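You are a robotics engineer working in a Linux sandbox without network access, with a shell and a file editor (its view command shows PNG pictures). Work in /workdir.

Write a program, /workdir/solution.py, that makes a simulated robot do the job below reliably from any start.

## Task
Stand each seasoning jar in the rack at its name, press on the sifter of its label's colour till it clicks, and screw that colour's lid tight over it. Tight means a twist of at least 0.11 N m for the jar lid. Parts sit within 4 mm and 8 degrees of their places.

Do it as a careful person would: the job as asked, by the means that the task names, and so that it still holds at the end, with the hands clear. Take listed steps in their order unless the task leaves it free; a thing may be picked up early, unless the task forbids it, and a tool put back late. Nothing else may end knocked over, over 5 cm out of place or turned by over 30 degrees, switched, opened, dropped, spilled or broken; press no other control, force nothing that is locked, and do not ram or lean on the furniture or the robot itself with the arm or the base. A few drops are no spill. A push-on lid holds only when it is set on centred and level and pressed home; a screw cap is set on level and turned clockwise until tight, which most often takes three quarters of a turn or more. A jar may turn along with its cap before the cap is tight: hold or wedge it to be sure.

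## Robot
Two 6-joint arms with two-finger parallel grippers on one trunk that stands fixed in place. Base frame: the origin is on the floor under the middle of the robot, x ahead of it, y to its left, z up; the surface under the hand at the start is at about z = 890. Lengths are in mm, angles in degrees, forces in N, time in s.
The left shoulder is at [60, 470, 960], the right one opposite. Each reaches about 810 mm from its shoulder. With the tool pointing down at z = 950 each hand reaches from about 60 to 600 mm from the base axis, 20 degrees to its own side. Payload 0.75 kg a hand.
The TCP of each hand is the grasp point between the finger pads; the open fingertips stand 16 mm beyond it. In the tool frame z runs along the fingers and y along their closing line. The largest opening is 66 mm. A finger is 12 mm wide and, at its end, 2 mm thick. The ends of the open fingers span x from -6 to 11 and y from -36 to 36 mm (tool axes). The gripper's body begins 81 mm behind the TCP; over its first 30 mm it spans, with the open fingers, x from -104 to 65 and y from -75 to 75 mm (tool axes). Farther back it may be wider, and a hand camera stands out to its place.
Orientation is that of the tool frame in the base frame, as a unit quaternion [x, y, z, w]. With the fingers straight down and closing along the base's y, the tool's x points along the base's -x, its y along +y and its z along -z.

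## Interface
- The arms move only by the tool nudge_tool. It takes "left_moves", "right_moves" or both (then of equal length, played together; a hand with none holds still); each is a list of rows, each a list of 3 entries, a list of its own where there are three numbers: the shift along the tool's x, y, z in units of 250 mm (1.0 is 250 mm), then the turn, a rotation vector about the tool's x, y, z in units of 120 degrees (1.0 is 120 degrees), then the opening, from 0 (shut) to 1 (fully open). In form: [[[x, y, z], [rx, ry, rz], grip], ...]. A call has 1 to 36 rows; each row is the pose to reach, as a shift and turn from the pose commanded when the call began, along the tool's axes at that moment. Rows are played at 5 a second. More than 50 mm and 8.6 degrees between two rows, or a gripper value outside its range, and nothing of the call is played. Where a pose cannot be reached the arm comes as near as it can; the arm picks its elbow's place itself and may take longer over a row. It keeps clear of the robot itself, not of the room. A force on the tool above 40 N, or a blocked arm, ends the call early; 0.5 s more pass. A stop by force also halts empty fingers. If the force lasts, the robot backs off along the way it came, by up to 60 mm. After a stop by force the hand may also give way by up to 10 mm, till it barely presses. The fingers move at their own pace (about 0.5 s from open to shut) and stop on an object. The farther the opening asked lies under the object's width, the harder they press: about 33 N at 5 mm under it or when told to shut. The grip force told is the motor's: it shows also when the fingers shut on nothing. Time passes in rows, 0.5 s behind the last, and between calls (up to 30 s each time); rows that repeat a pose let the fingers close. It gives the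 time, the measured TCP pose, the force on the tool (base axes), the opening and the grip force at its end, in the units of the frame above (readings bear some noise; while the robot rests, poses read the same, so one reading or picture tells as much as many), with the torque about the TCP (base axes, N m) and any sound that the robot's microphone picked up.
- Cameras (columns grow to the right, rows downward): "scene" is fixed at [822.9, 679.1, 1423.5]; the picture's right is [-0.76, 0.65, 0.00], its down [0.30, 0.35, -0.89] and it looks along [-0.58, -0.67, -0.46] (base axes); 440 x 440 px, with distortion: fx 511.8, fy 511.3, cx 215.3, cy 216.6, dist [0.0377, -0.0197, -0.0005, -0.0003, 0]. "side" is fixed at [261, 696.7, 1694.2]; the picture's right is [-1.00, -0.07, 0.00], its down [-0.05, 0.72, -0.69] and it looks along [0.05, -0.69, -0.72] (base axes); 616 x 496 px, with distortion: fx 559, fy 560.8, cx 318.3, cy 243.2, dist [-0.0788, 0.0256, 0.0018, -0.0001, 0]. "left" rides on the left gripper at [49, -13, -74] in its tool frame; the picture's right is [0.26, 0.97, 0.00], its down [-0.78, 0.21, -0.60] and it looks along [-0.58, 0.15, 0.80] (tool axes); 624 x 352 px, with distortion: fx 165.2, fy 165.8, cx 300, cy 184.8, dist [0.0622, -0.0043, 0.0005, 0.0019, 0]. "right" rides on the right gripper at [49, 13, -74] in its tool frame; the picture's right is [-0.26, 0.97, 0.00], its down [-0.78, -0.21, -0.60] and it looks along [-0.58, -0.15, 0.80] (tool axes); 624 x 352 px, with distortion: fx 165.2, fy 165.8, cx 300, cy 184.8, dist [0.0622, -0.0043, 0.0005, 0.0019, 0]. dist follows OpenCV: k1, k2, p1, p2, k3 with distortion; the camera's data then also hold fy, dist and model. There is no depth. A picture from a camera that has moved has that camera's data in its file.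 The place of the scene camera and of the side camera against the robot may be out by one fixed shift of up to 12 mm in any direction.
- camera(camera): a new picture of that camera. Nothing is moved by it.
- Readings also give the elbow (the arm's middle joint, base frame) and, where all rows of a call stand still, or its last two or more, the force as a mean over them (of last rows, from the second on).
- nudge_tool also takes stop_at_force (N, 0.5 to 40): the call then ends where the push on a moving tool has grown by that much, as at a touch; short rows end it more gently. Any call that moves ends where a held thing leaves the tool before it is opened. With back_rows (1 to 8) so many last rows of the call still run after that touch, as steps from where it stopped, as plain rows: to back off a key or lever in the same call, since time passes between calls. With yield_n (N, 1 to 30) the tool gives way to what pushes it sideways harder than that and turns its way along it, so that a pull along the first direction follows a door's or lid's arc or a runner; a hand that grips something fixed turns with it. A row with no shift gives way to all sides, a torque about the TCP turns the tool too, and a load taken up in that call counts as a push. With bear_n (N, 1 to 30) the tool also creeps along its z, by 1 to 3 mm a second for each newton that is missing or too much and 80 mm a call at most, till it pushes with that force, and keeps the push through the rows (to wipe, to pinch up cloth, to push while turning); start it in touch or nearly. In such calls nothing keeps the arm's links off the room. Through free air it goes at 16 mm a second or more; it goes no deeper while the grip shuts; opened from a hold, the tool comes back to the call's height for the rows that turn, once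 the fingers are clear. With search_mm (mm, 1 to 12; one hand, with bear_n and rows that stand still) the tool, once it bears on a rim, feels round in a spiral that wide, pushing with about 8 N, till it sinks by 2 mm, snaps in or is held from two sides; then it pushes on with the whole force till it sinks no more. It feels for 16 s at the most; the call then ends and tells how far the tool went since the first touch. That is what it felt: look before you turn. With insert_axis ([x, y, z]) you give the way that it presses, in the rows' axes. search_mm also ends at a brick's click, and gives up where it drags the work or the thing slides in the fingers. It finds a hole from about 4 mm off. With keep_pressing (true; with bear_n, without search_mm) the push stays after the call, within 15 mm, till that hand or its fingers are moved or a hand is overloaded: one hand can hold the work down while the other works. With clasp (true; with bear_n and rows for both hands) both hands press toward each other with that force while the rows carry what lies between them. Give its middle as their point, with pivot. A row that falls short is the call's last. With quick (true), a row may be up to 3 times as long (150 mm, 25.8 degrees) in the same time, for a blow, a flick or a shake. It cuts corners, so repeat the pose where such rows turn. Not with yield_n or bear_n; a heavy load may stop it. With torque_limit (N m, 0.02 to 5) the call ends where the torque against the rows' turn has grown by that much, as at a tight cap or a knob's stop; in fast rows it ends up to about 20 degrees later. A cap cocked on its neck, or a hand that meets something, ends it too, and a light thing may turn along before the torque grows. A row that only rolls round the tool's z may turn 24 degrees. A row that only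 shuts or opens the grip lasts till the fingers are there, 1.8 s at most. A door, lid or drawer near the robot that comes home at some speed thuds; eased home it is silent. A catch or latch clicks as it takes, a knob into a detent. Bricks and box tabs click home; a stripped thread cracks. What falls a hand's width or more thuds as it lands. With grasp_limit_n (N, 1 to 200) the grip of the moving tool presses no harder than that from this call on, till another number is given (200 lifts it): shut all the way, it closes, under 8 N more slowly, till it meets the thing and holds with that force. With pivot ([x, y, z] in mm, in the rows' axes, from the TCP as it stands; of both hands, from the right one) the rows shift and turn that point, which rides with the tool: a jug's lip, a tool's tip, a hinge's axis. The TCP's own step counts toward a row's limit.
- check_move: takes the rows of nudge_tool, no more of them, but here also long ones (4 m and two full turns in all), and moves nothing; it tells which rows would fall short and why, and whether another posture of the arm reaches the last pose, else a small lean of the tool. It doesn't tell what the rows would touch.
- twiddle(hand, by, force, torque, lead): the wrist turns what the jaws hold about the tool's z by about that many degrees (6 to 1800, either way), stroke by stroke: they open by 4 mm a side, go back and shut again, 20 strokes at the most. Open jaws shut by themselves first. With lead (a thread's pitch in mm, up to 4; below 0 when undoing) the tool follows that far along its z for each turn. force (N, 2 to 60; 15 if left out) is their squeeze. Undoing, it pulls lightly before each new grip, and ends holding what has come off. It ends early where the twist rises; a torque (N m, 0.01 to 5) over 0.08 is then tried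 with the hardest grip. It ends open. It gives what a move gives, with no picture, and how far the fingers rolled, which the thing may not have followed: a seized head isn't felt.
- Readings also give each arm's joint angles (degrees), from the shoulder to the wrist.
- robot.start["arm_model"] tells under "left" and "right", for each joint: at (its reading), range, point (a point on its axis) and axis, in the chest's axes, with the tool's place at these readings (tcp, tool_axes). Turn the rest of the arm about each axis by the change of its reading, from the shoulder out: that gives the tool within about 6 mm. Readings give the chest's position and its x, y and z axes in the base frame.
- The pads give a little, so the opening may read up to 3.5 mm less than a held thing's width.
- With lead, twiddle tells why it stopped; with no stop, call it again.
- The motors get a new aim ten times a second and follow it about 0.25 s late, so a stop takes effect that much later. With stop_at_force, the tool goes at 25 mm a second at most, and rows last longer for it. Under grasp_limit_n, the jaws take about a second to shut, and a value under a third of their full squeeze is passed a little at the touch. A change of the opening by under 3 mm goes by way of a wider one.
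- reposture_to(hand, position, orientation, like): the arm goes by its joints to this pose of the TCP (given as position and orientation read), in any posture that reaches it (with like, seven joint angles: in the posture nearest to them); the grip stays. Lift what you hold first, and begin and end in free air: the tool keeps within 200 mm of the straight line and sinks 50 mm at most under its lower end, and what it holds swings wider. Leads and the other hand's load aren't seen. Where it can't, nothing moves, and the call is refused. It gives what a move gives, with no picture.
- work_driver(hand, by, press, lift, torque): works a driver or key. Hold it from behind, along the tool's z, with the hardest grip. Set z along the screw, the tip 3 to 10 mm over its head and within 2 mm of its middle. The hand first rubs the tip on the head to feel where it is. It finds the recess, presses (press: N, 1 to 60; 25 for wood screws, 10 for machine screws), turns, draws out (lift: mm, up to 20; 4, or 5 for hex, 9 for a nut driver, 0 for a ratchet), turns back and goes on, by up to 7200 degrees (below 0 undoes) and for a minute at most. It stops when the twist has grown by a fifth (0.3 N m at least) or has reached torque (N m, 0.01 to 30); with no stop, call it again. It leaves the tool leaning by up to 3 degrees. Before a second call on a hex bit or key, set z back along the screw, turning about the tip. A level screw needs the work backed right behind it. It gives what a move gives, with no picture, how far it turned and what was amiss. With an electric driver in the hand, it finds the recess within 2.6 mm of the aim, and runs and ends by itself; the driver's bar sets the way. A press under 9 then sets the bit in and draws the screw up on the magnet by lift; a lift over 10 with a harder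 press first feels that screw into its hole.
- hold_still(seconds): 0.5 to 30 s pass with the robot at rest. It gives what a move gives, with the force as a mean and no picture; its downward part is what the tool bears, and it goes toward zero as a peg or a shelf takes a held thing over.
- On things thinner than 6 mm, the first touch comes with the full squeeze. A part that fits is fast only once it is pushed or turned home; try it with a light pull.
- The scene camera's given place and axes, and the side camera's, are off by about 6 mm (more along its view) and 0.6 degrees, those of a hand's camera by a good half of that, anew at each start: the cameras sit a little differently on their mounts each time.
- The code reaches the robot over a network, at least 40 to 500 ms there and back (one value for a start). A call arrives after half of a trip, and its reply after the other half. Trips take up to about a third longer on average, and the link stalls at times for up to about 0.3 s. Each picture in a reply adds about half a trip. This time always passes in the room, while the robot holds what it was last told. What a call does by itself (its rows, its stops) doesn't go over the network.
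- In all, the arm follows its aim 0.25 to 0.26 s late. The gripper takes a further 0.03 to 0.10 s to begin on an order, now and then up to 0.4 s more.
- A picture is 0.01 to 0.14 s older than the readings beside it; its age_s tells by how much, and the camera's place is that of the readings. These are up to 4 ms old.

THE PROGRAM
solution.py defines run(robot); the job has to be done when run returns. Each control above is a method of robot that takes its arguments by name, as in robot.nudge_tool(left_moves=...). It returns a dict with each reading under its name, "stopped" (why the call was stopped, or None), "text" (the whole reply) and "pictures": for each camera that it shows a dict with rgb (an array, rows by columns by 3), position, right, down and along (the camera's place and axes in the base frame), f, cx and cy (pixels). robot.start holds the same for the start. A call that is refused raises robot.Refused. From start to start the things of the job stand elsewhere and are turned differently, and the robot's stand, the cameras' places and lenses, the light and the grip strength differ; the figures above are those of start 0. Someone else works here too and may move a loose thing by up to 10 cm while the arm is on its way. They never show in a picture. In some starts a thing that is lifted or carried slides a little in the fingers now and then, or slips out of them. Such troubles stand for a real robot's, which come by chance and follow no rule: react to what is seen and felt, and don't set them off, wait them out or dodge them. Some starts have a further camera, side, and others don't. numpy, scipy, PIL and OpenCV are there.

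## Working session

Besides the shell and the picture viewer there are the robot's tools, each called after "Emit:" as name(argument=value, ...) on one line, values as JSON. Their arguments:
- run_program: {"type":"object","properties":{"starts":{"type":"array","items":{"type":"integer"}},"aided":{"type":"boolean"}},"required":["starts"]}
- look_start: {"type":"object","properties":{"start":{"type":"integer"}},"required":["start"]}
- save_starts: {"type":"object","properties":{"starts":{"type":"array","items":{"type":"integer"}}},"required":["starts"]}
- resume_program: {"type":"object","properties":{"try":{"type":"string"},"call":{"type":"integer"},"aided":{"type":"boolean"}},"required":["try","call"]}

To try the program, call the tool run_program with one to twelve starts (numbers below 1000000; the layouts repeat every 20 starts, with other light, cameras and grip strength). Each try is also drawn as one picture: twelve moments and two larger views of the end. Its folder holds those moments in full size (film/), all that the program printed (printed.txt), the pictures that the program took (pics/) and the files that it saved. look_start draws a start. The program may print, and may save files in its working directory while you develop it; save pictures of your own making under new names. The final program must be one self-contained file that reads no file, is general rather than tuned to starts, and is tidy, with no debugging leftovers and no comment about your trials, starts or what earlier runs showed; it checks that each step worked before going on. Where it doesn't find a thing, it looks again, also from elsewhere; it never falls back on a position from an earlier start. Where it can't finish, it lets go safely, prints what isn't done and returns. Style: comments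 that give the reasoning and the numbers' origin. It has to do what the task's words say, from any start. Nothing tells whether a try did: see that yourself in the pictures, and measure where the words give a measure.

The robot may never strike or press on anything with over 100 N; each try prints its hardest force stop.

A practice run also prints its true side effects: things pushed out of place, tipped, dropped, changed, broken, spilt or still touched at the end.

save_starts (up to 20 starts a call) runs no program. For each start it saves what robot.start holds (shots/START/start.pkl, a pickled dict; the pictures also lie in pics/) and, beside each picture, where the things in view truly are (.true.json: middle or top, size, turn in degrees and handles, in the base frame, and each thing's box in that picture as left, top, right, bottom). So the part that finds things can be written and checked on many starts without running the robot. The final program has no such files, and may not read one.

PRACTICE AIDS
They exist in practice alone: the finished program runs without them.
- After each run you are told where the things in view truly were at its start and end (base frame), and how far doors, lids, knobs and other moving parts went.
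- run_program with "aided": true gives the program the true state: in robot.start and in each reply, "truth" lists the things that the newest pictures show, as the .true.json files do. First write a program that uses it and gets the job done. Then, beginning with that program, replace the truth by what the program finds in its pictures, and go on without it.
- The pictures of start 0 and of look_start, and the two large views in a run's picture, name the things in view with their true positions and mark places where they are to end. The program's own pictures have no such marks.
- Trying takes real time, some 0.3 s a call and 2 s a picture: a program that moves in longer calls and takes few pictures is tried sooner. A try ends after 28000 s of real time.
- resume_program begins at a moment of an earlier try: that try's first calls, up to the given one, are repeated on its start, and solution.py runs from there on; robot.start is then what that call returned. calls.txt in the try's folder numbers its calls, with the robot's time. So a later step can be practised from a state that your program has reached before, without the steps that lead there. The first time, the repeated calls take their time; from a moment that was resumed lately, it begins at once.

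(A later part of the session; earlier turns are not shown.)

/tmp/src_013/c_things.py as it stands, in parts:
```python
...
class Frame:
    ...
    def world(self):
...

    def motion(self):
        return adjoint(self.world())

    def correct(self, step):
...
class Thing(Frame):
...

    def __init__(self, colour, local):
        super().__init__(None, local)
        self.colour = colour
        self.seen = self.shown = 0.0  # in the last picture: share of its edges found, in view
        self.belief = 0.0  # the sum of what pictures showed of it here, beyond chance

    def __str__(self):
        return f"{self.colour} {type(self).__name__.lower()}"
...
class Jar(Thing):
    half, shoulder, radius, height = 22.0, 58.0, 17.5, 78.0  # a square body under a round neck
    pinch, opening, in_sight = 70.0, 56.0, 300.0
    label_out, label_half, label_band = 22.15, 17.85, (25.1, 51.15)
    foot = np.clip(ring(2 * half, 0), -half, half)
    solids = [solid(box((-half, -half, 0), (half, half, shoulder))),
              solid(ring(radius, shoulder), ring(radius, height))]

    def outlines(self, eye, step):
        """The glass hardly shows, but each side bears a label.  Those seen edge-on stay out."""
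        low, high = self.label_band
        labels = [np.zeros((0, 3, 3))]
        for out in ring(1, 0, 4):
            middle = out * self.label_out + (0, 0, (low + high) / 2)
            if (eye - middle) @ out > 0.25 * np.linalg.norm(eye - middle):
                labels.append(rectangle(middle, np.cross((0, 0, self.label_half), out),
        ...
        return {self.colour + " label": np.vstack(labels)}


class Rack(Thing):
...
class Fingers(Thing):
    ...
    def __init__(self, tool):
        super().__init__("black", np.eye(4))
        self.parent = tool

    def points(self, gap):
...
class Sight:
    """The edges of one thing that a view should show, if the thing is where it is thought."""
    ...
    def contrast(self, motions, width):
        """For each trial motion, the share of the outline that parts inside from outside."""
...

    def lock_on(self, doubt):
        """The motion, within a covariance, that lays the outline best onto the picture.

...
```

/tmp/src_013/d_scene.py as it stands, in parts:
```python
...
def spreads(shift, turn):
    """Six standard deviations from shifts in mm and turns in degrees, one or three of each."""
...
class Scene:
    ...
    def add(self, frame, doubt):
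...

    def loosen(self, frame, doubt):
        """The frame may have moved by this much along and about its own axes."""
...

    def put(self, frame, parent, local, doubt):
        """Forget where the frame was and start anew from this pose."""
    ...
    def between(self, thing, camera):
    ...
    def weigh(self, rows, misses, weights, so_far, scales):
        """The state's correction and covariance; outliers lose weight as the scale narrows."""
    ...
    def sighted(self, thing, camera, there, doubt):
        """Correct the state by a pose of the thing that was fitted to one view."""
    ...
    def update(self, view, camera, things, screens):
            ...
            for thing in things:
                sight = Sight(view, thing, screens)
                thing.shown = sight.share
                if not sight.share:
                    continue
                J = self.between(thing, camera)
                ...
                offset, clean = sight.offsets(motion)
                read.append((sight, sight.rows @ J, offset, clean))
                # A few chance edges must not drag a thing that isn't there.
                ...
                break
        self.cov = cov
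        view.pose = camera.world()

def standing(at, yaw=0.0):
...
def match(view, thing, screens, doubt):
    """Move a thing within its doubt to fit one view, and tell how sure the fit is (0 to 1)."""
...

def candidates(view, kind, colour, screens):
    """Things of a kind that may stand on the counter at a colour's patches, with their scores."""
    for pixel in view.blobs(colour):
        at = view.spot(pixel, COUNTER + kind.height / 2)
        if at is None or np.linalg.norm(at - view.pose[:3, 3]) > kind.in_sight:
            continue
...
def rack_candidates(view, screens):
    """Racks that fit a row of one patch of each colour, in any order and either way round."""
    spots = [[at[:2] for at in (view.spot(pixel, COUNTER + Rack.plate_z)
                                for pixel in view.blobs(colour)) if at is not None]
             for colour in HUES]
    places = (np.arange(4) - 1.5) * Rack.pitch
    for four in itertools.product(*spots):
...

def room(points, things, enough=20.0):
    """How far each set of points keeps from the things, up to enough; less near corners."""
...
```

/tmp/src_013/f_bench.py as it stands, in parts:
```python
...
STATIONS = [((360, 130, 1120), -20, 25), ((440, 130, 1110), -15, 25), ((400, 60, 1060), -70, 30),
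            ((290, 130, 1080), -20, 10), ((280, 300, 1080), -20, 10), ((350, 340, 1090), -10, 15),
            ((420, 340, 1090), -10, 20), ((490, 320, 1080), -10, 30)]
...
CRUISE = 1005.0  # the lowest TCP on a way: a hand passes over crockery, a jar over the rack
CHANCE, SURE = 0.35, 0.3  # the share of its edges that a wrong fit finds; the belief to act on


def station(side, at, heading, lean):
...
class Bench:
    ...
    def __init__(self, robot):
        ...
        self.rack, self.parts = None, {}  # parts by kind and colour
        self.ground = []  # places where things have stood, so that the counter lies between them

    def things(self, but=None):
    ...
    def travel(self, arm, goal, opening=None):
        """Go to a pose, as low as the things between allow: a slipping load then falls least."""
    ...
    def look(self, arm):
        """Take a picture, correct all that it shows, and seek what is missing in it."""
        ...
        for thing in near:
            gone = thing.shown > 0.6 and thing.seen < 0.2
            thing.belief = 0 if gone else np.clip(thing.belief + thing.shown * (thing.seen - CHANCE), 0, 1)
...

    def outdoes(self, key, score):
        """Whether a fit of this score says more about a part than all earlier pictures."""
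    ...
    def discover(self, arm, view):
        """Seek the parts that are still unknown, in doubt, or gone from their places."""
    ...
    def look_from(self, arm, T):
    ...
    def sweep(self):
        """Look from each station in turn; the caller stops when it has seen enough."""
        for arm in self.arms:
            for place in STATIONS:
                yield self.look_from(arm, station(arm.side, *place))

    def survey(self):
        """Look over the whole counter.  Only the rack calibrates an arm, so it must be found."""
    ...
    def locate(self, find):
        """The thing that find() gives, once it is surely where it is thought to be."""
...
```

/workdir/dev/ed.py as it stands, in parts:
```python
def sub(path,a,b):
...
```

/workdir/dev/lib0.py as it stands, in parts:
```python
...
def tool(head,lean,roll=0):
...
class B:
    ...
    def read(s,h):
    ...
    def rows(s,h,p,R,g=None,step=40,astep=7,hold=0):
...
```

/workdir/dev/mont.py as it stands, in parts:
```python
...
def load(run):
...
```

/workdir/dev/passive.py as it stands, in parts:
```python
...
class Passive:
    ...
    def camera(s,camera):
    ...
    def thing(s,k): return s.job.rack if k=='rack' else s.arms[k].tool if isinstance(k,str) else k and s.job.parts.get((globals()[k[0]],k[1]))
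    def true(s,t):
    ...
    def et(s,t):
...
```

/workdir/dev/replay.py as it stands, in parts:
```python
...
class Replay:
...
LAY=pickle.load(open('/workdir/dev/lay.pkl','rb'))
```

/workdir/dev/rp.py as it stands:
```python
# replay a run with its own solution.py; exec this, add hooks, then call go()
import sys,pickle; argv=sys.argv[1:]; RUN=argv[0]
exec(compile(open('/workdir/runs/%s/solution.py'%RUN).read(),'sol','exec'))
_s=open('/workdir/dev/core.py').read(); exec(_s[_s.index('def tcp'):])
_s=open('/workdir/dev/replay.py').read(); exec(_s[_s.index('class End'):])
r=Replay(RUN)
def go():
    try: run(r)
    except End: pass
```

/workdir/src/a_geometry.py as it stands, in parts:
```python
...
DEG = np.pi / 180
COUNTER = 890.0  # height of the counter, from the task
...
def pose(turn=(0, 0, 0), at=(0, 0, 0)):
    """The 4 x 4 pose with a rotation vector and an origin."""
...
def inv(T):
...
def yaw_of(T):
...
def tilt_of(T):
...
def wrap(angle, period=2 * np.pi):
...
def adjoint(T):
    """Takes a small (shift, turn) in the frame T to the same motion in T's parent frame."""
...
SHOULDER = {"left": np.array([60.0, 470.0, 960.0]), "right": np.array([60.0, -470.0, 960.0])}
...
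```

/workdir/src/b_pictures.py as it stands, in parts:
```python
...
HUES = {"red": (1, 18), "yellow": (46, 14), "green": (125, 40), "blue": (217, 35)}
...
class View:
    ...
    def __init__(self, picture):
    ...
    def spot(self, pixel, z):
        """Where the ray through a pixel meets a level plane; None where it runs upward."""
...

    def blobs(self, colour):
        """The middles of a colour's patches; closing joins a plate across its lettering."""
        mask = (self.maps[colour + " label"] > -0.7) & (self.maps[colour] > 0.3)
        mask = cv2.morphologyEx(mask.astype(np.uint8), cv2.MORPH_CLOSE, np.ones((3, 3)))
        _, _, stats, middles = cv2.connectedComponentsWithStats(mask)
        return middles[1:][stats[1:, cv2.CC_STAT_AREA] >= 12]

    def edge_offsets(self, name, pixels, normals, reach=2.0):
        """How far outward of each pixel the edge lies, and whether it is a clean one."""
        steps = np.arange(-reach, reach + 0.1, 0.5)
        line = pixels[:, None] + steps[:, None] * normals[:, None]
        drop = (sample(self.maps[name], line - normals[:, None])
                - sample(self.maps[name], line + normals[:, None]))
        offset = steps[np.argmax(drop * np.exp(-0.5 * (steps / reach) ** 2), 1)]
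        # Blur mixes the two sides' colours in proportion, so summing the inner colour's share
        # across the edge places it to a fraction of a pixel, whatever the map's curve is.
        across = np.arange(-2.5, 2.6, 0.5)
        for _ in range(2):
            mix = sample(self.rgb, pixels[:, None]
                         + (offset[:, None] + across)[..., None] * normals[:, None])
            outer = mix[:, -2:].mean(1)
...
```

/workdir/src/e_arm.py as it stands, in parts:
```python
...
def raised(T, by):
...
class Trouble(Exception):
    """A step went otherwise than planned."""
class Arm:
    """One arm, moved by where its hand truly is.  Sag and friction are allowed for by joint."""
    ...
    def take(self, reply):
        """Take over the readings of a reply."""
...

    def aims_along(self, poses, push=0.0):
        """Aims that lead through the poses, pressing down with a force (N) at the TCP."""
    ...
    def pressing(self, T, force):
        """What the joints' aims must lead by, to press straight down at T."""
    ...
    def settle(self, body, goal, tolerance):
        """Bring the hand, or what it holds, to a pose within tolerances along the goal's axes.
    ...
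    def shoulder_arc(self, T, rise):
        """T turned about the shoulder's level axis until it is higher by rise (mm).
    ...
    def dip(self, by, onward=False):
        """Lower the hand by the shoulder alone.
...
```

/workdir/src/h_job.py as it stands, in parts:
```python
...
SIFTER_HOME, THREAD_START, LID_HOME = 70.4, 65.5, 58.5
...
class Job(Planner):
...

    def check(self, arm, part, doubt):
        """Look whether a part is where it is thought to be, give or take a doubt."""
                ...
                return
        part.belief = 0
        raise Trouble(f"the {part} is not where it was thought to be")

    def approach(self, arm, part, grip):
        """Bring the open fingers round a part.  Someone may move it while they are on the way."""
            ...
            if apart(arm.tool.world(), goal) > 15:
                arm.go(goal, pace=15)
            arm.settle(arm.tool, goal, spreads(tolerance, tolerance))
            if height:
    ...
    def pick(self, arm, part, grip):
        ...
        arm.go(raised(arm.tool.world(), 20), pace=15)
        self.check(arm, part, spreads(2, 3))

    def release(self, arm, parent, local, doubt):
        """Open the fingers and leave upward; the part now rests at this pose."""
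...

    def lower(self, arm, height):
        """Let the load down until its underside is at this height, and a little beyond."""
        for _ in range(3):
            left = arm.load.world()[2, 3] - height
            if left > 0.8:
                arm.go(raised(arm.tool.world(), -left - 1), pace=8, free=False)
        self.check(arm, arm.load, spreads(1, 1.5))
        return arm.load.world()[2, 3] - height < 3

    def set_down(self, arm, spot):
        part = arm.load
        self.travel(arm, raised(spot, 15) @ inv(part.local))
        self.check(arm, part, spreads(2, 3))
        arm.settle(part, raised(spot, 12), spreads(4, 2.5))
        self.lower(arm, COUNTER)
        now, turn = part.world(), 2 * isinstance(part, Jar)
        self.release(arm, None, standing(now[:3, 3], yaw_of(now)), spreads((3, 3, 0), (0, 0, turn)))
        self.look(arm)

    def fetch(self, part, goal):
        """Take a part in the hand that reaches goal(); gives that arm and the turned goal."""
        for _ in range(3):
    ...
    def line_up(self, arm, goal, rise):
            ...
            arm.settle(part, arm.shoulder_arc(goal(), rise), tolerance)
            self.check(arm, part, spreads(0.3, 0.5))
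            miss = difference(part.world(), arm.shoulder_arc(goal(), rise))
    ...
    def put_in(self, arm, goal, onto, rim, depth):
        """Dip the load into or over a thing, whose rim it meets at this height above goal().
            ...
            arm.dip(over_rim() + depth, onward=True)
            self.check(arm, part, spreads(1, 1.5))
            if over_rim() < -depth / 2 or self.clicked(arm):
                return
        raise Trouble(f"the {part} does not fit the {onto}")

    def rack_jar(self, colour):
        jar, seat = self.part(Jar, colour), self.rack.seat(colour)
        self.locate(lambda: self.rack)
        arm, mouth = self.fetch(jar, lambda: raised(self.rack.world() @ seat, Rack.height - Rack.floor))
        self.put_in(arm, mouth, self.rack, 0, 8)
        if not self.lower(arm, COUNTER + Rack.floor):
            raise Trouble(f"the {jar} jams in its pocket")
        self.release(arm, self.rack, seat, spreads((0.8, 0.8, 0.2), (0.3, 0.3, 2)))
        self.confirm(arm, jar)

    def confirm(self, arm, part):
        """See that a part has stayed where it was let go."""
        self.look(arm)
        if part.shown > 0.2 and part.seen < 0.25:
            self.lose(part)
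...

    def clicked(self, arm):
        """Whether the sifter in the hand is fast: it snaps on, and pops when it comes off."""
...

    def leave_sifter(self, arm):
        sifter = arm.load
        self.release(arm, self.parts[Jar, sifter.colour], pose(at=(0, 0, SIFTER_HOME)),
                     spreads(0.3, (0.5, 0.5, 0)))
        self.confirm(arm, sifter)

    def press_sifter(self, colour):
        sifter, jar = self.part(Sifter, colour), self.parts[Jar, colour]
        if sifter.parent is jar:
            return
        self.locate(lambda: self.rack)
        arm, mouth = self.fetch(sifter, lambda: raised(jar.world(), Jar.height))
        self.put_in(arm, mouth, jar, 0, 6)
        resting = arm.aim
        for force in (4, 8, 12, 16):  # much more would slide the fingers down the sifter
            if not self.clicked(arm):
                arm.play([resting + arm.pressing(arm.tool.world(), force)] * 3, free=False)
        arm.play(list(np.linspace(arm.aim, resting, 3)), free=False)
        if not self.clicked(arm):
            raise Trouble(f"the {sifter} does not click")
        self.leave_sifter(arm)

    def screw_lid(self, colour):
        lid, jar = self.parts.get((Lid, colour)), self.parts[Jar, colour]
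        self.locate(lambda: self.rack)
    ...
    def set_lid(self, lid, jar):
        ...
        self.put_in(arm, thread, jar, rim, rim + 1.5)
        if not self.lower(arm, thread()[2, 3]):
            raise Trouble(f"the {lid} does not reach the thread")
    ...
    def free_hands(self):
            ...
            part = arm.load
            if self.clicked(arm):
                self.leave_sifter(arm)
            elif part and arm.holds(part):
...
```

View /tmp/m_134.png

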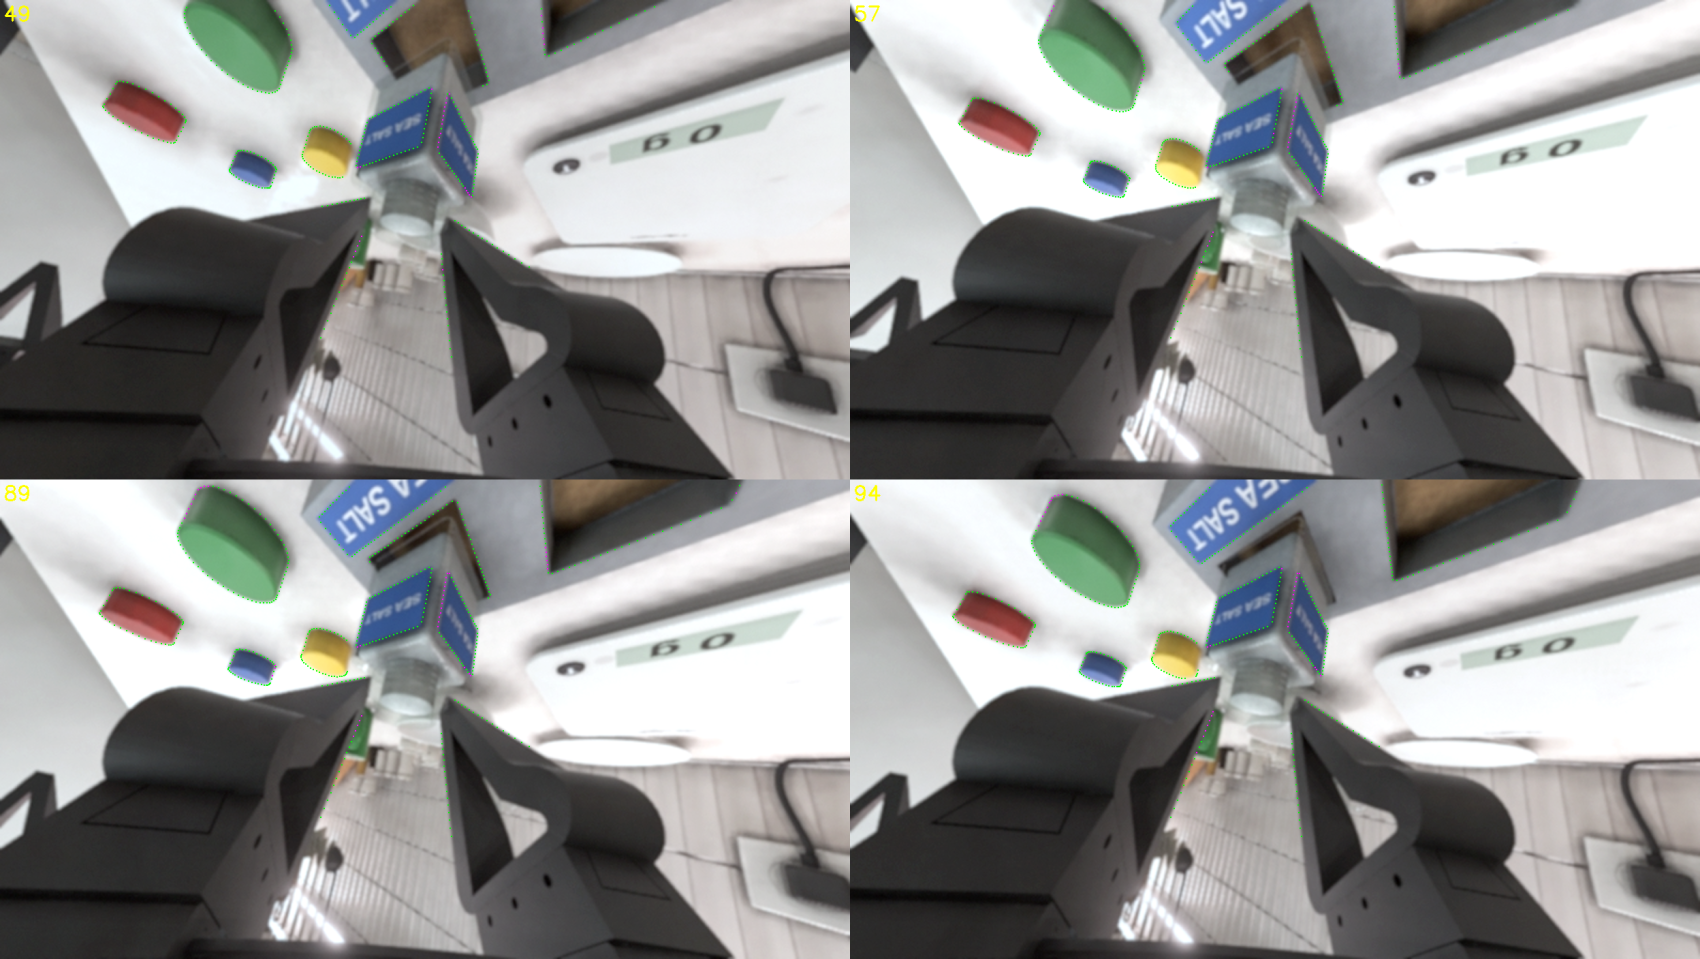

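```bash
cd /workdir && rm -rf /tmp/src_016 && cp -r src /tmp/src_016 && cat > /tmp/e1.py <<'E'
exec(open('/workdir/dev/ed.py').read())
# --- score
sub('c_things.py','''    def lock_on(self, doubt):''','''    def fit(self, motion):
        """The same for one motion.  Short outlines fit by chance, so six samples are added as
        missing."""
        return self.contrast(motion[None], 1.5)[0] / (1 + 6 / self.weights.sum())

    def lock_on(self, doubt):''')
sub('c_things.py','''in the last picture: share of its edges found, in view''','''in the last picture: how well it fitted, its share in view''')
sub('c_things.py','70.0, 56.0, 300.0','70.0, 56.0, 360.0')
between('d_scene.py','                read.append((sight, sight.rows @ J, offset, clean))','        self.cov = cov\n        view.pose','''                read.append((sight, J))
                # A few chance edges must not drag a thing that isn't there.
                if clean @ sight.weights > 0.35 * sight.weights.sum():
                    # Edges scatter by 0.3 px and the shapes hold to 0.15 mm.  Errors of light
                    # and shape are common to a thing, so it counts for 25 samples at most.
                    noise = 0.3**2 + 0.15**2 * (sight.rows[:, :3] ** 2).sum(1)
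                    weight = sight.weights * clean
                    rows.append(sight.rows @ J)
                    misses.append(offset)
                    weights.append(weight / max(1.5, weight.sum() / 25) / noise)
            step = np.zeros(len(self.cov))
            if rows:
                step, cov = self.weigh(np.vstack(rows), np.concatenate(misses),
                                       np.concatenate(weights), so_far, (20, 6, 2, 1, 0.7, 0.7))
                so_far += step
            for sight, J in read:
                sight.thing.seen = sight.fit(J @ step)
            if all(np.abs(sight.rows @ J @ step).max() < 0.5 for sight, J in read):
                break
''')
between('d_scene.py','''    sight = Sight(view, thing, screens)
    if sight.share < 0.4:
        return 0.0
    # Short''','\n\ndef candidates','''    return thing.seen if thing.shown > 0.4 else 0.0
''')
between('d_scene.py','    def loosen(self','    def put(','''    def loosen(self, frame, doubt, hub=0.0):
        """The frame may have moved by this much along its axes, and about a point on its z."""
        root = adjoint(pose(at=(0, 0, hub))) * doubt
        self.cov[frame.slot, frame.slot] += root @ root.T

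''')
# --- blobs
between('b_pictures.py','    def blobs(self','    def edge_offsets','''    def blobs(self, colour):
        """The middles of a colour's patches.

        The vivid ones come first, which parts a label from the spice behind it.  A paler level
        follows, since blur mixes a plate with its white lettering; closing joins it up too.
        """
        found = []
        for vivid, saturated in ((-0.7, 0.3), (-0.9, 0.18)):
            mask = (self.maps[colour + " label"] > vivid) & (self.maps[colour] > saturated)
            mask = cv2.morphologyEx(mask.astype(np.uint8), cv2.MORPH_CLOSE, np.ones((3, 3)))
            _, _, stats, middles = cv2.connectedComponentsWithStats(mask)
            found += [middle for middle in middles[1:][stats[1:, cv2.CC_STAT_AREA] >= 12]
                      if all(np.linalg.norm(middle - other) > 3 for other in found)]
        return found

    def spots(self, colour, z):
        """Where the colour's patches would lie, if they were at this height."""
        return [at for at in (self.spot(pixel, z) for pixel in self.blobs(colour)) if at is not None]

''')
sub('d_scene.py','''    for pixel in view.blobs(colour):
        at = view.spot(pixel, COUNTER + kind.height / 2)
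        if at is None or np.linalg.norm''','''    for at in view.spots(colour, COUNTER + kind.height / 2):
        if np.linalg.norm''')
between('d_scene.py','    spots = [[at[:2] for at in (view.spot','    places = (np.arange(4)','''    spots = [[at[:2] for at in view.spots(colour, COUNTER + Rack.plate_z)] for colour in HUES]
''')
sub('d_scene.py','''def room(points''','''def moved_racks(view, rack, parts, screens):
    """A known rack, shifted to bring a plate to a patch.  The parts in it may hide the rest."""
    for colour, x in rack.places.items():
        for at in view.spots(colour, COUNTER + Rack.plate_z):
            for turn in (0, 18, -18):
                twin = Rack(rack.places, pose((0, 0, yaw_of(rack.world()) + turn * DEG), at)
                            @ pose(at=(-x, -Rack.plate_y, -Rack.plate_z)))
                held = [type(part)(part.colour, inv(rack.world()) @ part.world(), twin)
                        for part in parts]
                yield match(view, twin, screens + held, spreads((8, 8, 0), (0, 0, 6))), twin


def room(points''')
sub('c_things.py','''    def __init__(self, colour, local):
        super().__init__(None, local)''','''    def __init__(self, colour, local, parent=None):
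        super().__init__(parent, local)''')
sub('c_things.py','''        super().__init__("black", np.eye(4))
        self.parent = tool
''','''        super().__init__("black", np.eye(4), tool)
''')
# --- bench
sub('f_bench.py','''CHANCE, SURE = 0.35, 0.3  # the share of its edges that a wrong fit finds; the belief to act on
''','''SHIFTS = [(0, 0, 0), (-40, -50, -20), (-30, 50, -10)]  # of the stations, from sweep to sweep
# In pictures a true fit scores 0.75 as a rule and 0.5 at the worst.  The best wrong fit of a
# wide search gets up to 0.6, and an outline that its thing has left 0.3.
CHANCE, THERE, GONE = 0.5, 0.42, 0.3
SURE = 0.3  # the belief to act on: one very good view, or two fair ones
''')
sub('f_bench.py','''        self.ground = []''','''        self.shifts = itertools.cycle(SHIFTS)
        self.ground = []''')
between('f_bench.py','''            gone = thing.shown''','    def outdoes','''            thing.belief = np.clip(thing.belief + thing.shown * (thing.seen - CHANCE), 0, 1)
            if thing.shown > 0.6 and thing.seen < GONE:
                thing.belief = 0
        self.discover(arm, view)

    def find_rack(self, arm, view):
        """The rack lies level on the counter, so one view of it also places the camera."""
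        fits = rack_candidates(view, [arm.fingers])
        if arm.calibrated:
            racked = [part for part in self.parts.values() if part.root() is self.rack]
            fits = moved_racks(view, self.rack, racked, [arm.fingers])
        score, found = max(fits, key=lambda fit: fit[0], default=(0, None))
        if score < 0.62:  # the plates alone, with the pockets on the wrong side, score about half
            return
        there = found.world()
        if not self.rack:
            self.rack = self.scene.add(found, np.zeros(6))
        if not self.rack.belief:
            self.scene.put(self.rack, None, standing(there[:3, 3], yaw_of(there)),
                           spreads((50, 50, 0), (0, 0, 10)))
        self.scene.sighted(self.rack, arm.camera, there, spreads(2, (2, 1, 0.7)))
        view.pose, arm.calibrated, self.rack.belief = arm.camera.world(), True, SURE

''')
sub('c_things.py','''    def motion(self):
        return adjoint(self.world())
''','''    def root(self):
        return self.parent.root() if self.parent else self

    def motion(self):
        return adjoint(self.world())
''')
between('f_bench.py','''        for arm in self.arms:
            for place in STATIONS''','    def survey','''        shift = next(self.shifts)
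        for arm in self.arms:
            for at, heading, lean in STATIONS:
                yield self.look_from(arm, station(arm.side, np.add(at, shift), heading, lean))

''')
E
python3 /tmp/e1.py && cat > dev/sv.py <<'E'
# survey benchmark: sv.py [-v] runs...
__name__='x'
exec(open('/workdir/dev/replay.py').read())
V='-v' in sys.argv; runs=[a for a in sys.argv[1:] if a!='-v']
_init=Arm.__init__; _cand=candidates; _rc=rack_candidates
def tr(run):
    k=int(run.split('start')[1])%20
    return {(type(t),t.colour):t for t in world(LAY[k])}
for run in runs:
    Arm.__init__=_init; r=Replay(run); T=tr(run); j=Job(r); t0=time.process_time(); first={}; best={}; RS=[]; wrong={}
    def candidates(view,kind,colour,*a):
        G=T[Rack,'seasoning'].world()@inv(j.rack.world())
        for sc,th in _cand(view,kind,colour,*a):
            e=min(np.linalg.norm((G@th.world()-t.world())[:2,3]) for k,t in T.items() if k==(kind,colour) or kind is not Jar and k[0] is kind)
            if V and kind is Jar and e<45: print(r.n,th,'%.2f e %.0f yaw %.0f'%(sc,e,wrap(yaw_of(th.world())-yaw_of(T[kind,colour].world()),np.pi/2)/DEG))
            if e>12: wrong[kind.__name__[0]]=max(wrong.get(kind.__name__[0],0),round(float(sc),2))
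            yield sc,th
    def rack_candidates(view,*a):
        b=[0,0]
        for sc,th in _rc(view,*a):
            ok=abs(wrap(yaw_of(th.world())-yaw_of(T[Rack,'seasoning'].world())))<.5; b[not ok]=max(b[not ok],sc); yield sc,th
        RS.append('%d/%d'%(b[0]*100,b[1]*100))
    try:
        for n,_ in enumerate(j.sweep()):
            for a in j.arms:
                if a.calibrated: first.setdefault(a.side[0],n%8)
    except End: pass
    out=''
    if j.rack:
        G=T[Rack,'seasoning'].world()@inv(j.rack.world())
        for k,t in T.items():
            if k[0] is Rack: continue
            p=j.parts.get(k)
            if not p: out+=' MISSING %s'%t; continue
            e=min(np.linalg.norm((G@p.world()-u.world())[:2,3]) for kk,u in T.items() if kk==k or k[0] is not Jar and kk[0] is k[0])
            if e>5 or p.belief<.5: out+=' %s%s %.2f'%(k[1][0],k[0].__name__[0],p.belief)+(' ERR%.0f'%e if e>5 else '')
    print(run,list(first.values()),*RS,'%.0fs'%(time.process_time()-t0),wrong,out,flush=True)
E
export OMP_NUM_THREADS=1 OPENBLAS_NUM_THREADS=1
(python3 dev/sv.py $(ls runs | grep '^016') > /tmp/a.txt 2>&1 &  python3 dev/sv.py $(ls runs | grep '^01[23]') > /tmp/b.txt 2>&1; wait); cat /tmp/a.txt /tmp/b.txt
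```

```text
016_start121 [0, 0] 91/49 92/48 6s {'J': 0.66, 'S': 0.47, 'L': 0.67} 
016_start122 [0, 0] 98/57 68/46 9s {'J': 0.71, 'S': 0.44, 'L': 0.62}  rJ 0.36 yJ 0.42
016_start126 [0, 0] 94/45 94/43 8s {'J': 0.62, 'S': 0.51, 'L': 0.59} 
016_start127 [0, 0] 95/49 97/53 7s {'J': 0.55, 'S': 0.42, 'L': 0.57} 
016_start128 [0, 0] 90/50 89/48 11s {'J': 0.72, 'S': 0.46, 'L': 0.71}  rJ 0.22 yJ 0.26
016_start129 [0, 0] 93/47 96/47 6s {'J': 0.56, 'S': 0.5, 'L': 0.5}  rJ 0.39
016_start130 [0, 0] 90/47 92/50 10s {'J': 0.61, 'S': 0.57, 'L': 0.72}  rJ 0.16
016_start131 [0, 1] 89/46 0/0 96/53 8s {'J': 0.68, 'S': 0.42, 'L': 0.7}  rJ 0.38
016_start132 [0, 0] 88/43 79/43 8s {'J': 0.68, 'S': 0.45, 'L': 0.51}  rJ 0.48 rL 1.00 ERR6
016_start133 [0, 0] 97/65 97/74 8s {'J': 0.64, 'S': 0.49, 'L': 0.62}  rJ 0.16 bJ 0.39
016_start134 [0, 0] 89/64 96/63 7s {'J': 0.57, 'S': 0.56, 'L': 0.66}  rJ 0.16
016_start135 [0, 0] 93/49 90/48 6s {'J': 0.63, 'S': 0.51, 'L': 0.5}  rJ 0.38
012_start100 [0, 0] 94/48 97/48 7s {'J': 0.67, 'S': 0.45, 'L': 0.56}  rJ 0.37
012_start101 [0, 0] 88/46 92/48 7s {'J': 0.7, 'S': 0.45, 'L': 0.66}  rJ 0.35
012_start102 [0, 0] 97/55 70/50 8s {'J': 0.7, 'S': 0.45, 'L': 0.63}  rJ 0.50 yJ 0.46
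012_start103 [0, 0] 93/46 97/51 8s {'J': 0.8, 'S': 0.46, 'L': 0.64}  rJ 0.39
012_start104 [0, 0] 93/48 97/53 7s {'J': 0.55, 'S': 0.52, 'L': 0.57} 
012_start105 [0, 0] 91/47 71/42 6s {'J': 0.68, 'S': 0.32, 'L': 0.4} 
013_start120 [0, 0] 96/49 95/47 9s {'J': 0.63, 'S': 0.43, 'L': 0.54}  rJ 0.45
013_start121 [0, 0] 90/49 92/49 7s {'J': 0.69, 'S': 0.55, 'L': 0.64} 
013_start122 [0, 0] 98/56 67/49 10s {'J': 0.66, 'S': 0.42, 'L': 0.47} 
013_start123 [0, 0] 94/47 95/50 7s {'J': 0.72, 'S': 0.55, 'L': 0.62} 
013_start125 [0, 0] 90/50 80/43 8s {'J': 0.72, 'S': 0.33, 'L': 0.52}  rJ 0.46
013_start126 [0, 0] 94/44 94/44 8s {'J': 0.62, 'S': 0.51, 'L': 0.57} 
```

```bash
cd /workdir && export OMP_NUM_THREADS=1 OPENBLAS_NUM_THREADS=1 && ls runs/*/events.pkl; (for s in 121 122 126 127 129 130; do [ -f runs/016_start$s/events.pkl ] || python3 dev/events.py 016_start$s; done > /tmp/a.txt 2>&1 & for s in 131 132 133 134 135; do [ -f runs/016_start$s/events.pkl ] || python3 dev/events.py 016_start$s; done > /tmp/b.txt 2>&1; wait); cat /tmp/a.txt /tmp/b.txt; cat dev/p2.py
```

```text
runs/013_start120/events.pkl
runs/013_start121/events.pkl
runs/013_start123/events.pkl
runs/013_start125/events.pkl
runs/013_start126/events.pkl
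016_start121 932 728 728 0
016_start122 876 673 673 0
016_start126 997 762 762 0
016_start127 973 805 805 0
016_start129 920 708 708 0
016_start130 935 727 727 0
016_start131 1112 870 870 0
016_start132 983 764 764 0
016_start133 863 661 661 0
016_start134 1235 951 951 0
016_start135 878 678 678 0
exec(open('/workdir/dev/core.py').read())
class R:
    Refused=Exception
for k in (map(int,sys.argv[1:]) if sys.argv[1:] else range(20)):
    r=R(); r.start=pickle.load(open('/workdir/shots/%d/start.pkl'%k,'rb')); j=Job(r)
    for t in world(pickle.load(open('/workdir/dev/lay.pkl','rb'))[k]):
        j.scene.add(t,np.zeros(6)); t.belief=1
        if isinstance(t,Rack): j.rack=t
        else: j.parts[type(t),t.colour]=t
    j.ground=[t.world()[:2,3] for t in j.things()]
    cols=sorted(HUES,key=lambda c:(j.rack.world()@j.rack.seat(c))[1,3]); out=''; t0=time.time()
    for kind,z in ((Jar,0),(Sifter,SIFTER_HOME),(Lid,THREAD_START)):
        out+=' |'
        if kind is Lid: cols=sorted(cols,key=lambda c:-min(a.stretch(j.rack.world()@j.rack.seat(c)) for a in j.arms))
        for c in cols:
            p=j.parts[kind,c]; seat=j.rack.world()@j.rack.seat(c); goal=raised(seat,{Jar:18,Sifter:78,Lid:THREAD_START}[kind]); out+=' '
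            try:
                for n in range(3):
                    arm,grip,turn,spot=j.plan(p,goal); lean=180-tilt_of(grip)/DEG
                    cost=j.leg(arm,p,p.world(),goal if spot is None else spot)[0]
                    out+='%s%d:%.0f'%(arm.side[0],round(lean),cost)
                    if spot is None: break
                    p.local=spot@turn; out+='>'
            except Trouble as e: out+='FAIL'
            p.parent,p.local=(j.rack,j.rack.seat(c)) if kind is Jar else (j.parts[Jar,c],pose(at=(0,0,z)))
            if kind is Lid:
                arm,grip,st=j.plan_strokes(p); out+='(%s%d/%d)'%(arm.side[0],round(180-tilt_of(grip)/DEG),round(st/DEG)); p.local[2,3]=LID_HOME
    print(k,out,'%.0fs'%(time.time()-t0))
```

```bash
cd /workdir && export OMP_NUM_THREADS=1 OPENBLAS_NUM_THREADS=1 && cat > /tmp/e2.py <<'E'
exec(open('/workdir/dev/ed.py').read())
sub('f_bench.py','''        if score < 0.62:  # the plates alone, with the pockets on the wrong side, score about half
            return''','''        if score < 0.77:  # with the pockets on the wrong side, the plates alone get up to 0.74
            return''')
between('h_job.py','    def check(self','    def approach','''    def check(self, arm, part, doubt=spreads(0.25, 0.3)):
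        """Look whether a part is where it is thought to be, give or take a doubt.

        A load mostly sits fast, and a wider doubt would let it drift with the pictures' noise.
        When it has slid, its outline fits worse than before; only then is it sought farther off.
        """
        wanted = max(THERE, part.seen - 0.12) if part is arm.load else THERE
        self.scene.loosen(part, doubt, part.pinch)
        self.look(arm)
        if part.seen < wanted:
            self.scene.loosen(part, spreads(4, 5) * (doubt > 0), part.pinch)
            self.look(arm)
        if part.seen < THERE:
            part.belief = 0
            raise Trouble(f"the {part} is not where it was thought to be")

''')
sub('h_job.py','''pace=15)
        self.check(arm, part, spreads(2, 3))''','''pace=15)
        self.check(arm, part, spreads(1, 0.7))''')
between('h_job.py','    def lower(self','    def fetch','''    def lower(self, arm, height):
        """Dip on until the load's underside is at this height; tells how much is left."""
        for _ in range(3):
            left = arm.load.world()[2, 3] - height
            if left > 0.8:
                arm.dip(left + 1.5, onward=True)
        self.check(arm, arm.load)
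        return arm.load.world()[2, 3] - height

    def set_down(self, arm, spot):
        part = arm.load
        self.travel(arm, raised(spot, 15) @ inv(part.local))
        self.check(arm, part)
        arm.settle(part, arm.shoulder_arc(spot, 12), spreads(4, 2))
        arm.dip(max(1, part.world()[2, 3] - COUNTER - 3))
        self.lower(arm, COUNTER)
        now, turn = part.world(), 2 * isinstance(part, Jar)
        self.release(arm, None, standing(now[:3, 3], yaw_of(now)), spreads((3, 3, 0), (0, 0, turn)))
        self.look(arm)

''')
sub('h_job.py','self.check(arm, part, spreads(0.3, 0.5))','self.check(arm, part)')
sub('h_job.py','''        self.check(arm, part, spreads(2, 3))
        if max(onto.seen, self.rack.seen) < CHANCE:''','''        self.check(arm, part)
        if max(onto.seen, self.rack.seen) < THERE:''')
sub('h_job.py','self.check(arm, part, spreads(1, 1.5))','self.check(arm, part)')
sub('h_job.py','''or self.clicked(arm):
                return
        raise''','''or arm.clicked():
                return
        raise''')
between('h_job.py','    def rack_jar','    def confirm','''    def rack_jar(self, colour):
        jar, seat = self.part(Jar, colour), self.rack.seat(colour)
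        self.locate(lambda: self.rack)
        if jar.parent is self.rack:
            return
        mouth = raised(seat, Rack.height - Rack.floor)
        arm, goal = self.fetch(jar, lambda: self.rack.world() @ mouth)
        self.put_in(arm, goal, self.rack, 0, 8)
        self.lower(arm, COUNTER + Rack.floor)  # if it binds, it slides home once it is let go
        self.release(arm, self.rack, seat, spreads((0.8, 0.8, 0.2), (0.3, 0.3, 2)))
        self.confirm(arm, jar)

''')
sub('h_job.py','part.shown > 0.2 and part.seen < 0.25','part.shown > 0.2 and part.seen < GONE')
between('h_job.py','    def clicked(self','    def screw_lid','''    def leave_sifter(self, arm):
        sifter = arm.load
        self.release(arm, self.parts[Jar, sifter.colour], pose(at=(0, 0, SIFTER_HOME)),
                     spreads((0.3, 0.3, 0.5), (0.5, 0.5, 0)))
        sifter.fast = arm.clicked()
        self.confirm(arm, sifter)

    def press_sifter(self, colour):
        sifter, jar = self.part(Sifter, colour), self.parts[Jar, colour]
        if sifter.fast:
            return
        self.locate(lambda: self.rack)
        arm, mouth = self.fetch(sifter, lambda: raised(jar.world(), Jar.height))
        self.put_in(arm, mouth, jar, 0, 6)
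        resting = arm.aim
        for force in (4, 8, 12, 16):  # much more would slide the fingers down the sifter
            if not arm.clicked():
                arm.play([resting + arm.pressing(arm.tool.world(), force)] * 3, free=False)
        if arm.clicked():
            self.leave_sifter(arm)
        if not sifter.fast:
            raise Trouble(f"the {sifter} has not clicked")

''')
sub('h_job.py','if not self.lower(arm, thread()[2, 3]):','if self.lower(arm, thread()[2, 3]) > 3.5:')
sub('h_job.py','            if self.clicked(arm):\n                self.leave','            if isinstance(part, Sifter) and arm.clicked():\n                self.leave')
sub('h_job.py','''        part.belief = 0

    def leave''','''        part.belief, part.fast = 0, False

    def leave''')
sub('e_arm.py','''    def aims_along''','''    def clicked(self):
        """Whether the last sifter taken is fast: it snaps on, and pops when it comes off."""
        return self.heard.rfind("snap") > self.heard.rfind("pop")

    def aims_along''')
sub('c_things.py','''beyond chance
''','''beyond chance
        self.fast = False  # whether it has clicked home
''')
E
python3 /tmp/e2.py && cat > dev/p4.py <<'E'
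# passive replay with the present check(): statistics of fits and of the loads' errors
__name__='x'
exec(open('/workdir/dev/passive.py').read())
def play(s):
    j=s.job; sc=j.scene; pend=None; picked=False
    for e in s.ev:
        if e[0]=='take' and e[2] is not None: s.arms[e[1]].take(s.log[e[2]][2]); s.arms[e[1]].opening=e[3]
        elif e[0]=='look':
            s.n=e[2]
            if s.n>=len(s.log): return
            a=s.arms[e[1]]; s.wide=0
            if pend and pend[0] is a.load:
                n=[0]; _l=j.look
                def cnt(x): n[0]+=1; _l(x)
                j.look=cnt
                try: j.check(a,a.load,*([spreads(1,.7)] if picked else []))
                except Trouble: n[0]=3
                del j.look; s.wide=n[0]-1; picked=False
            else:
                if pend: sc.loosen(pend[0],pend[1],pend[0].pinch)
                j.look(a)
            s.checked=pend and pend[0]; pend=None
        elif e[0]=='loosen' and s.thing(e[1]): pend=s.thing(e[1]),e[2]
        elif e[0]=='put' and s.thing(e[1]):
            t,p,now=s.thing(e[1]),s.thing(e[2]),s.thing(e[1]).world()
            for a in s.arms.values():
                if a.load is t: a.load=None
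            if isinstance(e[2],str) and e[2]!='rack': sc.put(t,p,inv(p.world())@now,e[4]); s.arms[e[2]].load=t; picked=True
            else: sc.put(t,p,e[3].copy() if p else standing(now[:3,3],yaw_of(now)),e[4])
        yield e
if argv[0]=='x': exec(argv[1]); argv=argv[2:]
for run in argv:
    P=Passive(run); L=[]; DD=[]
    for e in play(P):
        if e[0]=='look':
            a=P.arms[e[1]]
            for t in P.job.things():
                if t.shown:
                    u=P.true(t)
                    L.append(dict(n=P.n,side=e[1],kind=type(t).__name__,colour=t.colour,seen=t.seen,shown=t.shown,held=t is a.load,checked=t is P.checked,wide=P.wide,parent=type(t.parent).__name__,d=np.linalg.norm(t.world()[:3,3]-a.camera.world()[:3,3]),et=P.et(t),tilt=tilt_of(t.world())/DEG,ttilt=u and u.get('tilt'),yaw=u and wrap(yaw_of(t.world())/DEG-u['yaw'],90)))
        if e[0]=='dip' and P.arms[e[1]].load and (e[2][0]=='Jar' or (Jar,e[2][1]) in P.job.parts):
            a=P.arms[e[1]]; rad=a.tool.world()[:2,3]-SHOULDER[a.side][:2]; rad/=np.linalg.norm(rad); sg=1 if a.side=='left' else -1
            if e[2][0]!='Jar': d=P.et(a.load)-P.et(P.job.parts[Jar,e[2][1]])
            else:
                u=P.true(P.job.rack)
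                if not u: continue
                d=P.et(a.load)-((P.job.rack.world()-standing(u['centre'],u['yaw']*DEG))@P.job.rack.seat(e[2][1]))[:3,3]
            DD.append((e[2][0],e[2][1],e[3],d[:2]@rad,sg*(rad[0]*d[1]-rad[1]*d[0]),d[2]))
    pickle.dump((L,DD),open('/tmp/p4_%s.pkl'%run,'wb'))
E
(python3 dev/p4.py 016_start12{1,2,6,7,9} 016_start130 > /tmp/a.txt 2>&1 & python3 dev/p4.py 016_start13{1,2,3,4,5} > /tmp/b.txt 2>&1; wait); cat /tmp/a.txt /tmp/b.txt
cat > dev/p5.py <<'E'
import pickle,glob,numpy as np
np.set_printoptions(precision=2,suppress=True,linewidth=200)
L=[];D=[]
for f in sorted(glob.glob('/tmp/p4_*.pkl')):
    l,d=pickle.load(open(f,'rb')); r=f[-7:-4]; L+=[dict(x,run=r) for x in l]; D+=[(r,)+x for x in d]
pc=lambda v:np.percentile(v,[0,1,5,50]) if len(v) else ''
for k in('Jar','Sifter','Lid'):
    for c in (('red','yellow','green','blue') if k=='Jar' else ('',)):
        S=[x for x in L if x['kind']==k and c in x['colour']]
        print(k,c,'held',pc([x['seen'] for x in S if x['held']]),'checked',pc([x['seen'] for x in S if x['checked'] and not x['held']]),'other',pc([x['seen'] for x in S if not x['checked'] and not x['held'] and x['shown']>.6 and x['parent']=='NoneType']),'racked',pc([x['seen'] for x in S if not x['checked'] and x['shown']>.6 and x['parent'] in('Rack','Jar')]))
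print('wide',[(x['run'],x['n'],x['colour'][0]+x['kind'][0],x['wide'],round(float(x['seen']),2)) for x in L if x['held'] and x['wide']])
print('low',[(x['run'],x['n'],x['colour'][0]+x['kind'][0],round(float(x['seen']),2),round(float(x['shown']),2)) for x in L if x['checked'] and x['seen']<.5])
for k in('Jar','Sifter','Lid'):
    A=np.array([d[4:] for d in D if d[1]==k]); A=A[np.abs(A).max(1)<12]; print(k,len(A),A.mean(0),A.std(0),np.percentile(np.abs(A),95,axis=0))
    H=[x for x in L if x['kind']==k and x['held'] and x['ttilt'] is not None]; print('   tilt err',np.percentile([abs(x['tilt']-x['ttilt']) for x in H],[50,90,99]),'z',np.percentile([x['et'][2] for x in H],[1,10,50,90,99]),'yaw',np.percentile([abs(x['yaw']) for x in H],[50,90,99]) if k=='Jar' else '')
E
python3 dev/p5.py
```

```text
Jar red held [0.64 0.68 0.72 0.82] checked [0.63 0.64 0.68 0.78] other [0.11 0.41 0.44 0.66] racked [0.26 0.48 0.58 0.84]
Jar yellow held [0.79 0.79 0.87 0.9 ] checked [0.83 0.83 0.84 0.89] other [0.65 0.65 0.71 0.81] racked [0.34 0.55 0.74 0.88]
Jar green held [0.9  0.9  0.9  0.92] checked [-0.    0.18  0.85  0.9 ] other [0.62 0.62 0.74 0.81] racked [0.47 0.67 0.76 0.86]
Jar blue held [0.89 0.89 0.9  0.93] checked [-0.01 -0.01  0.    0.9 ] other [-0.03 -0.02  0.69  0.8 ] racked [0.53 0.69 0.75 0.87]
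Sifter  held [0.54 0.6  0.69 0.82] checked [0.69 0.72 0.76 0.9 ] other [0.53 0.63 0.7  0.82] racked [0.55 0.55 0.58 0.74]
Lid  held [0.51 0.52 0.57 0.76] checked [0.61 0.64 0.7  0.82] other [0.03 0.56 0.68 0.82] racked [0.5  0.62 0.67 0.81]
wide [('121', 257, 'gS', 1, 0.6), ('121', 345, 'rS', 1, 0.7), ('121', 460, 'yL', 1, 0.71), ('121', 549, 'bL', 1, 0.71), ('121', 653, 'rL', 1, 0.7), ('122', 269, 'rS', 1, 0.7), ('122', 511, 'yL', 1, 0.69), ('122', 605, 'rL', 1, 0.68), ('126', 211, 'rS', 1, 0.7), ('126', 438, 'yL', 1, 0.65), ('126', 594, 'rL', 1, 0.63), ('126', 691, 'bL', 1, 0.64), ('127', 370, 'bS', 1, 0.66), ('127', 385, 'bS', 1, 0.7), ('127', 461, 'rS', 1, 0.73), ('127', 484, 'yL', 1, 0.67), ('127', 577, 'rL', 1, 0.72), ('127', 613, 'rL', 1, 0.68), ('127', 654, 'rL', 1, 0.74), ('127', 665, 'rL', 1, 0.71), ('127', 741, 'bL', 1, 0.62), ('129', 147, 'gJ', 1, 0.95), ('129', 308, 'yS', 1, 0.88), ('129', 332, 'rS', 1, 0.69), ('129', 366, 'yL', 1, 0.64), ('129', 463, 'gL', 1, 0.58), ('129', 571, 'rL', 1, 0.67), ('129', 648, 'bL', 1, 0.73), ('130', 116, 'gJ', 1, 0.94), ('130', 290, 'yS', 1, 0.74), ('130', 347, 'rS', 1, 0.69), ('130', 472, 'yL', 1, 0.74), ('130', 558, 'bL', 1, 0.68), ('130', 651, 'rL', 1, 0.67), ('131', 89, 'gJ', 1, 0.91), ('131', 148, 'yJ', 1, 0.91), ('131', 190, 'rJ', 1, 0.76), ('131', 192, 'rJ', 1, 0.7), ('131', 197, 'rJ', 1, 0.75), ('131', 230, 'rJ', 1, 0.8), ('131', 232, 'rJ', 1, 0.75), ('131', 398, 'rS', 1, 0.69), ('131', 428, 'bL', 1, 0.7), ('131', 549, 'gL', 1, 0.61), ('131', 676, 'yL', 1, 0.68), ('131', 807, 'rL', 1, 0.7), ('132', 345, 'rS', 1, 0.75), ('132', 378, 'bL', 1, 0.65), ('132', 591, 'yL', 1, 0.7), ('132', 695, 'rL', 1, 0.66), ('133', 232, 'bS', 1, 0.71), ('133', 319, 'rS', 1, 0.7), ('133', 422, 'bL', 1, 0.68), ('133', 590, 'rL', 1, 0.64), ('134',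 124, 'bJ', 1, 0.95), ('134', 484, 'gS', 1, 0.54), ('134', 546, 'rS', 1, 0.74), ('134', 575, 'gL', 1, 0.52), ('134', 666, 'yL', 1, 0.78), ('134', 764, 'bL', 1, 0.65), ('134', 858, 'rL', 1, 0.68), ('135', 205, 'bS', 1, 0.76), ('135', 224, 'gS', 1, 0.54), ('135', 285, 'rS', 1, 0.73), ('135', 404, 'bL', 1, 0.67), ('135', 511, 'yL', 1, 0.65), ('135', 604, 'rL', 1, 0.67)]
low [('129', 38, 'bJ', 0.01, 1.0), ('129', 41, 'bJ', 0.43, 1.0), ('130', 68, 'gJ', -0.0, 1.0), ('132', 38, 'bJ', -0.0, 1.0), ('132', 39, 'bJ', -0.01, 1.0)]
Jar 151 [-0.23  0.05 -0.97] [0.68 0.65 2.24] [1.69 1.2  5.22]
   tilt err [0.35 0.82 2.09] z [-1.19 -0.6   0.09  1.45  3.45] yaw [0.53 2.19 3.7 ]
Sifter 151 [ 0.77  0.   -1.78] [0.69 0.62 2.24] [2.05 1.1  6.15]
   tilt err [0.59 1.4  2.08] z [-1.16 -0.81 -0.19  0.45  1.01] yaw 
Lid 112 [-0.25 -0.1  -1.39] [0.9  0.66 2.36] [1.82 1.28 6.98]
   tilt err [0.62 1.81 4.35] z [-1.32 -0.67 -0.03  0.79  1.31] yaw 
```

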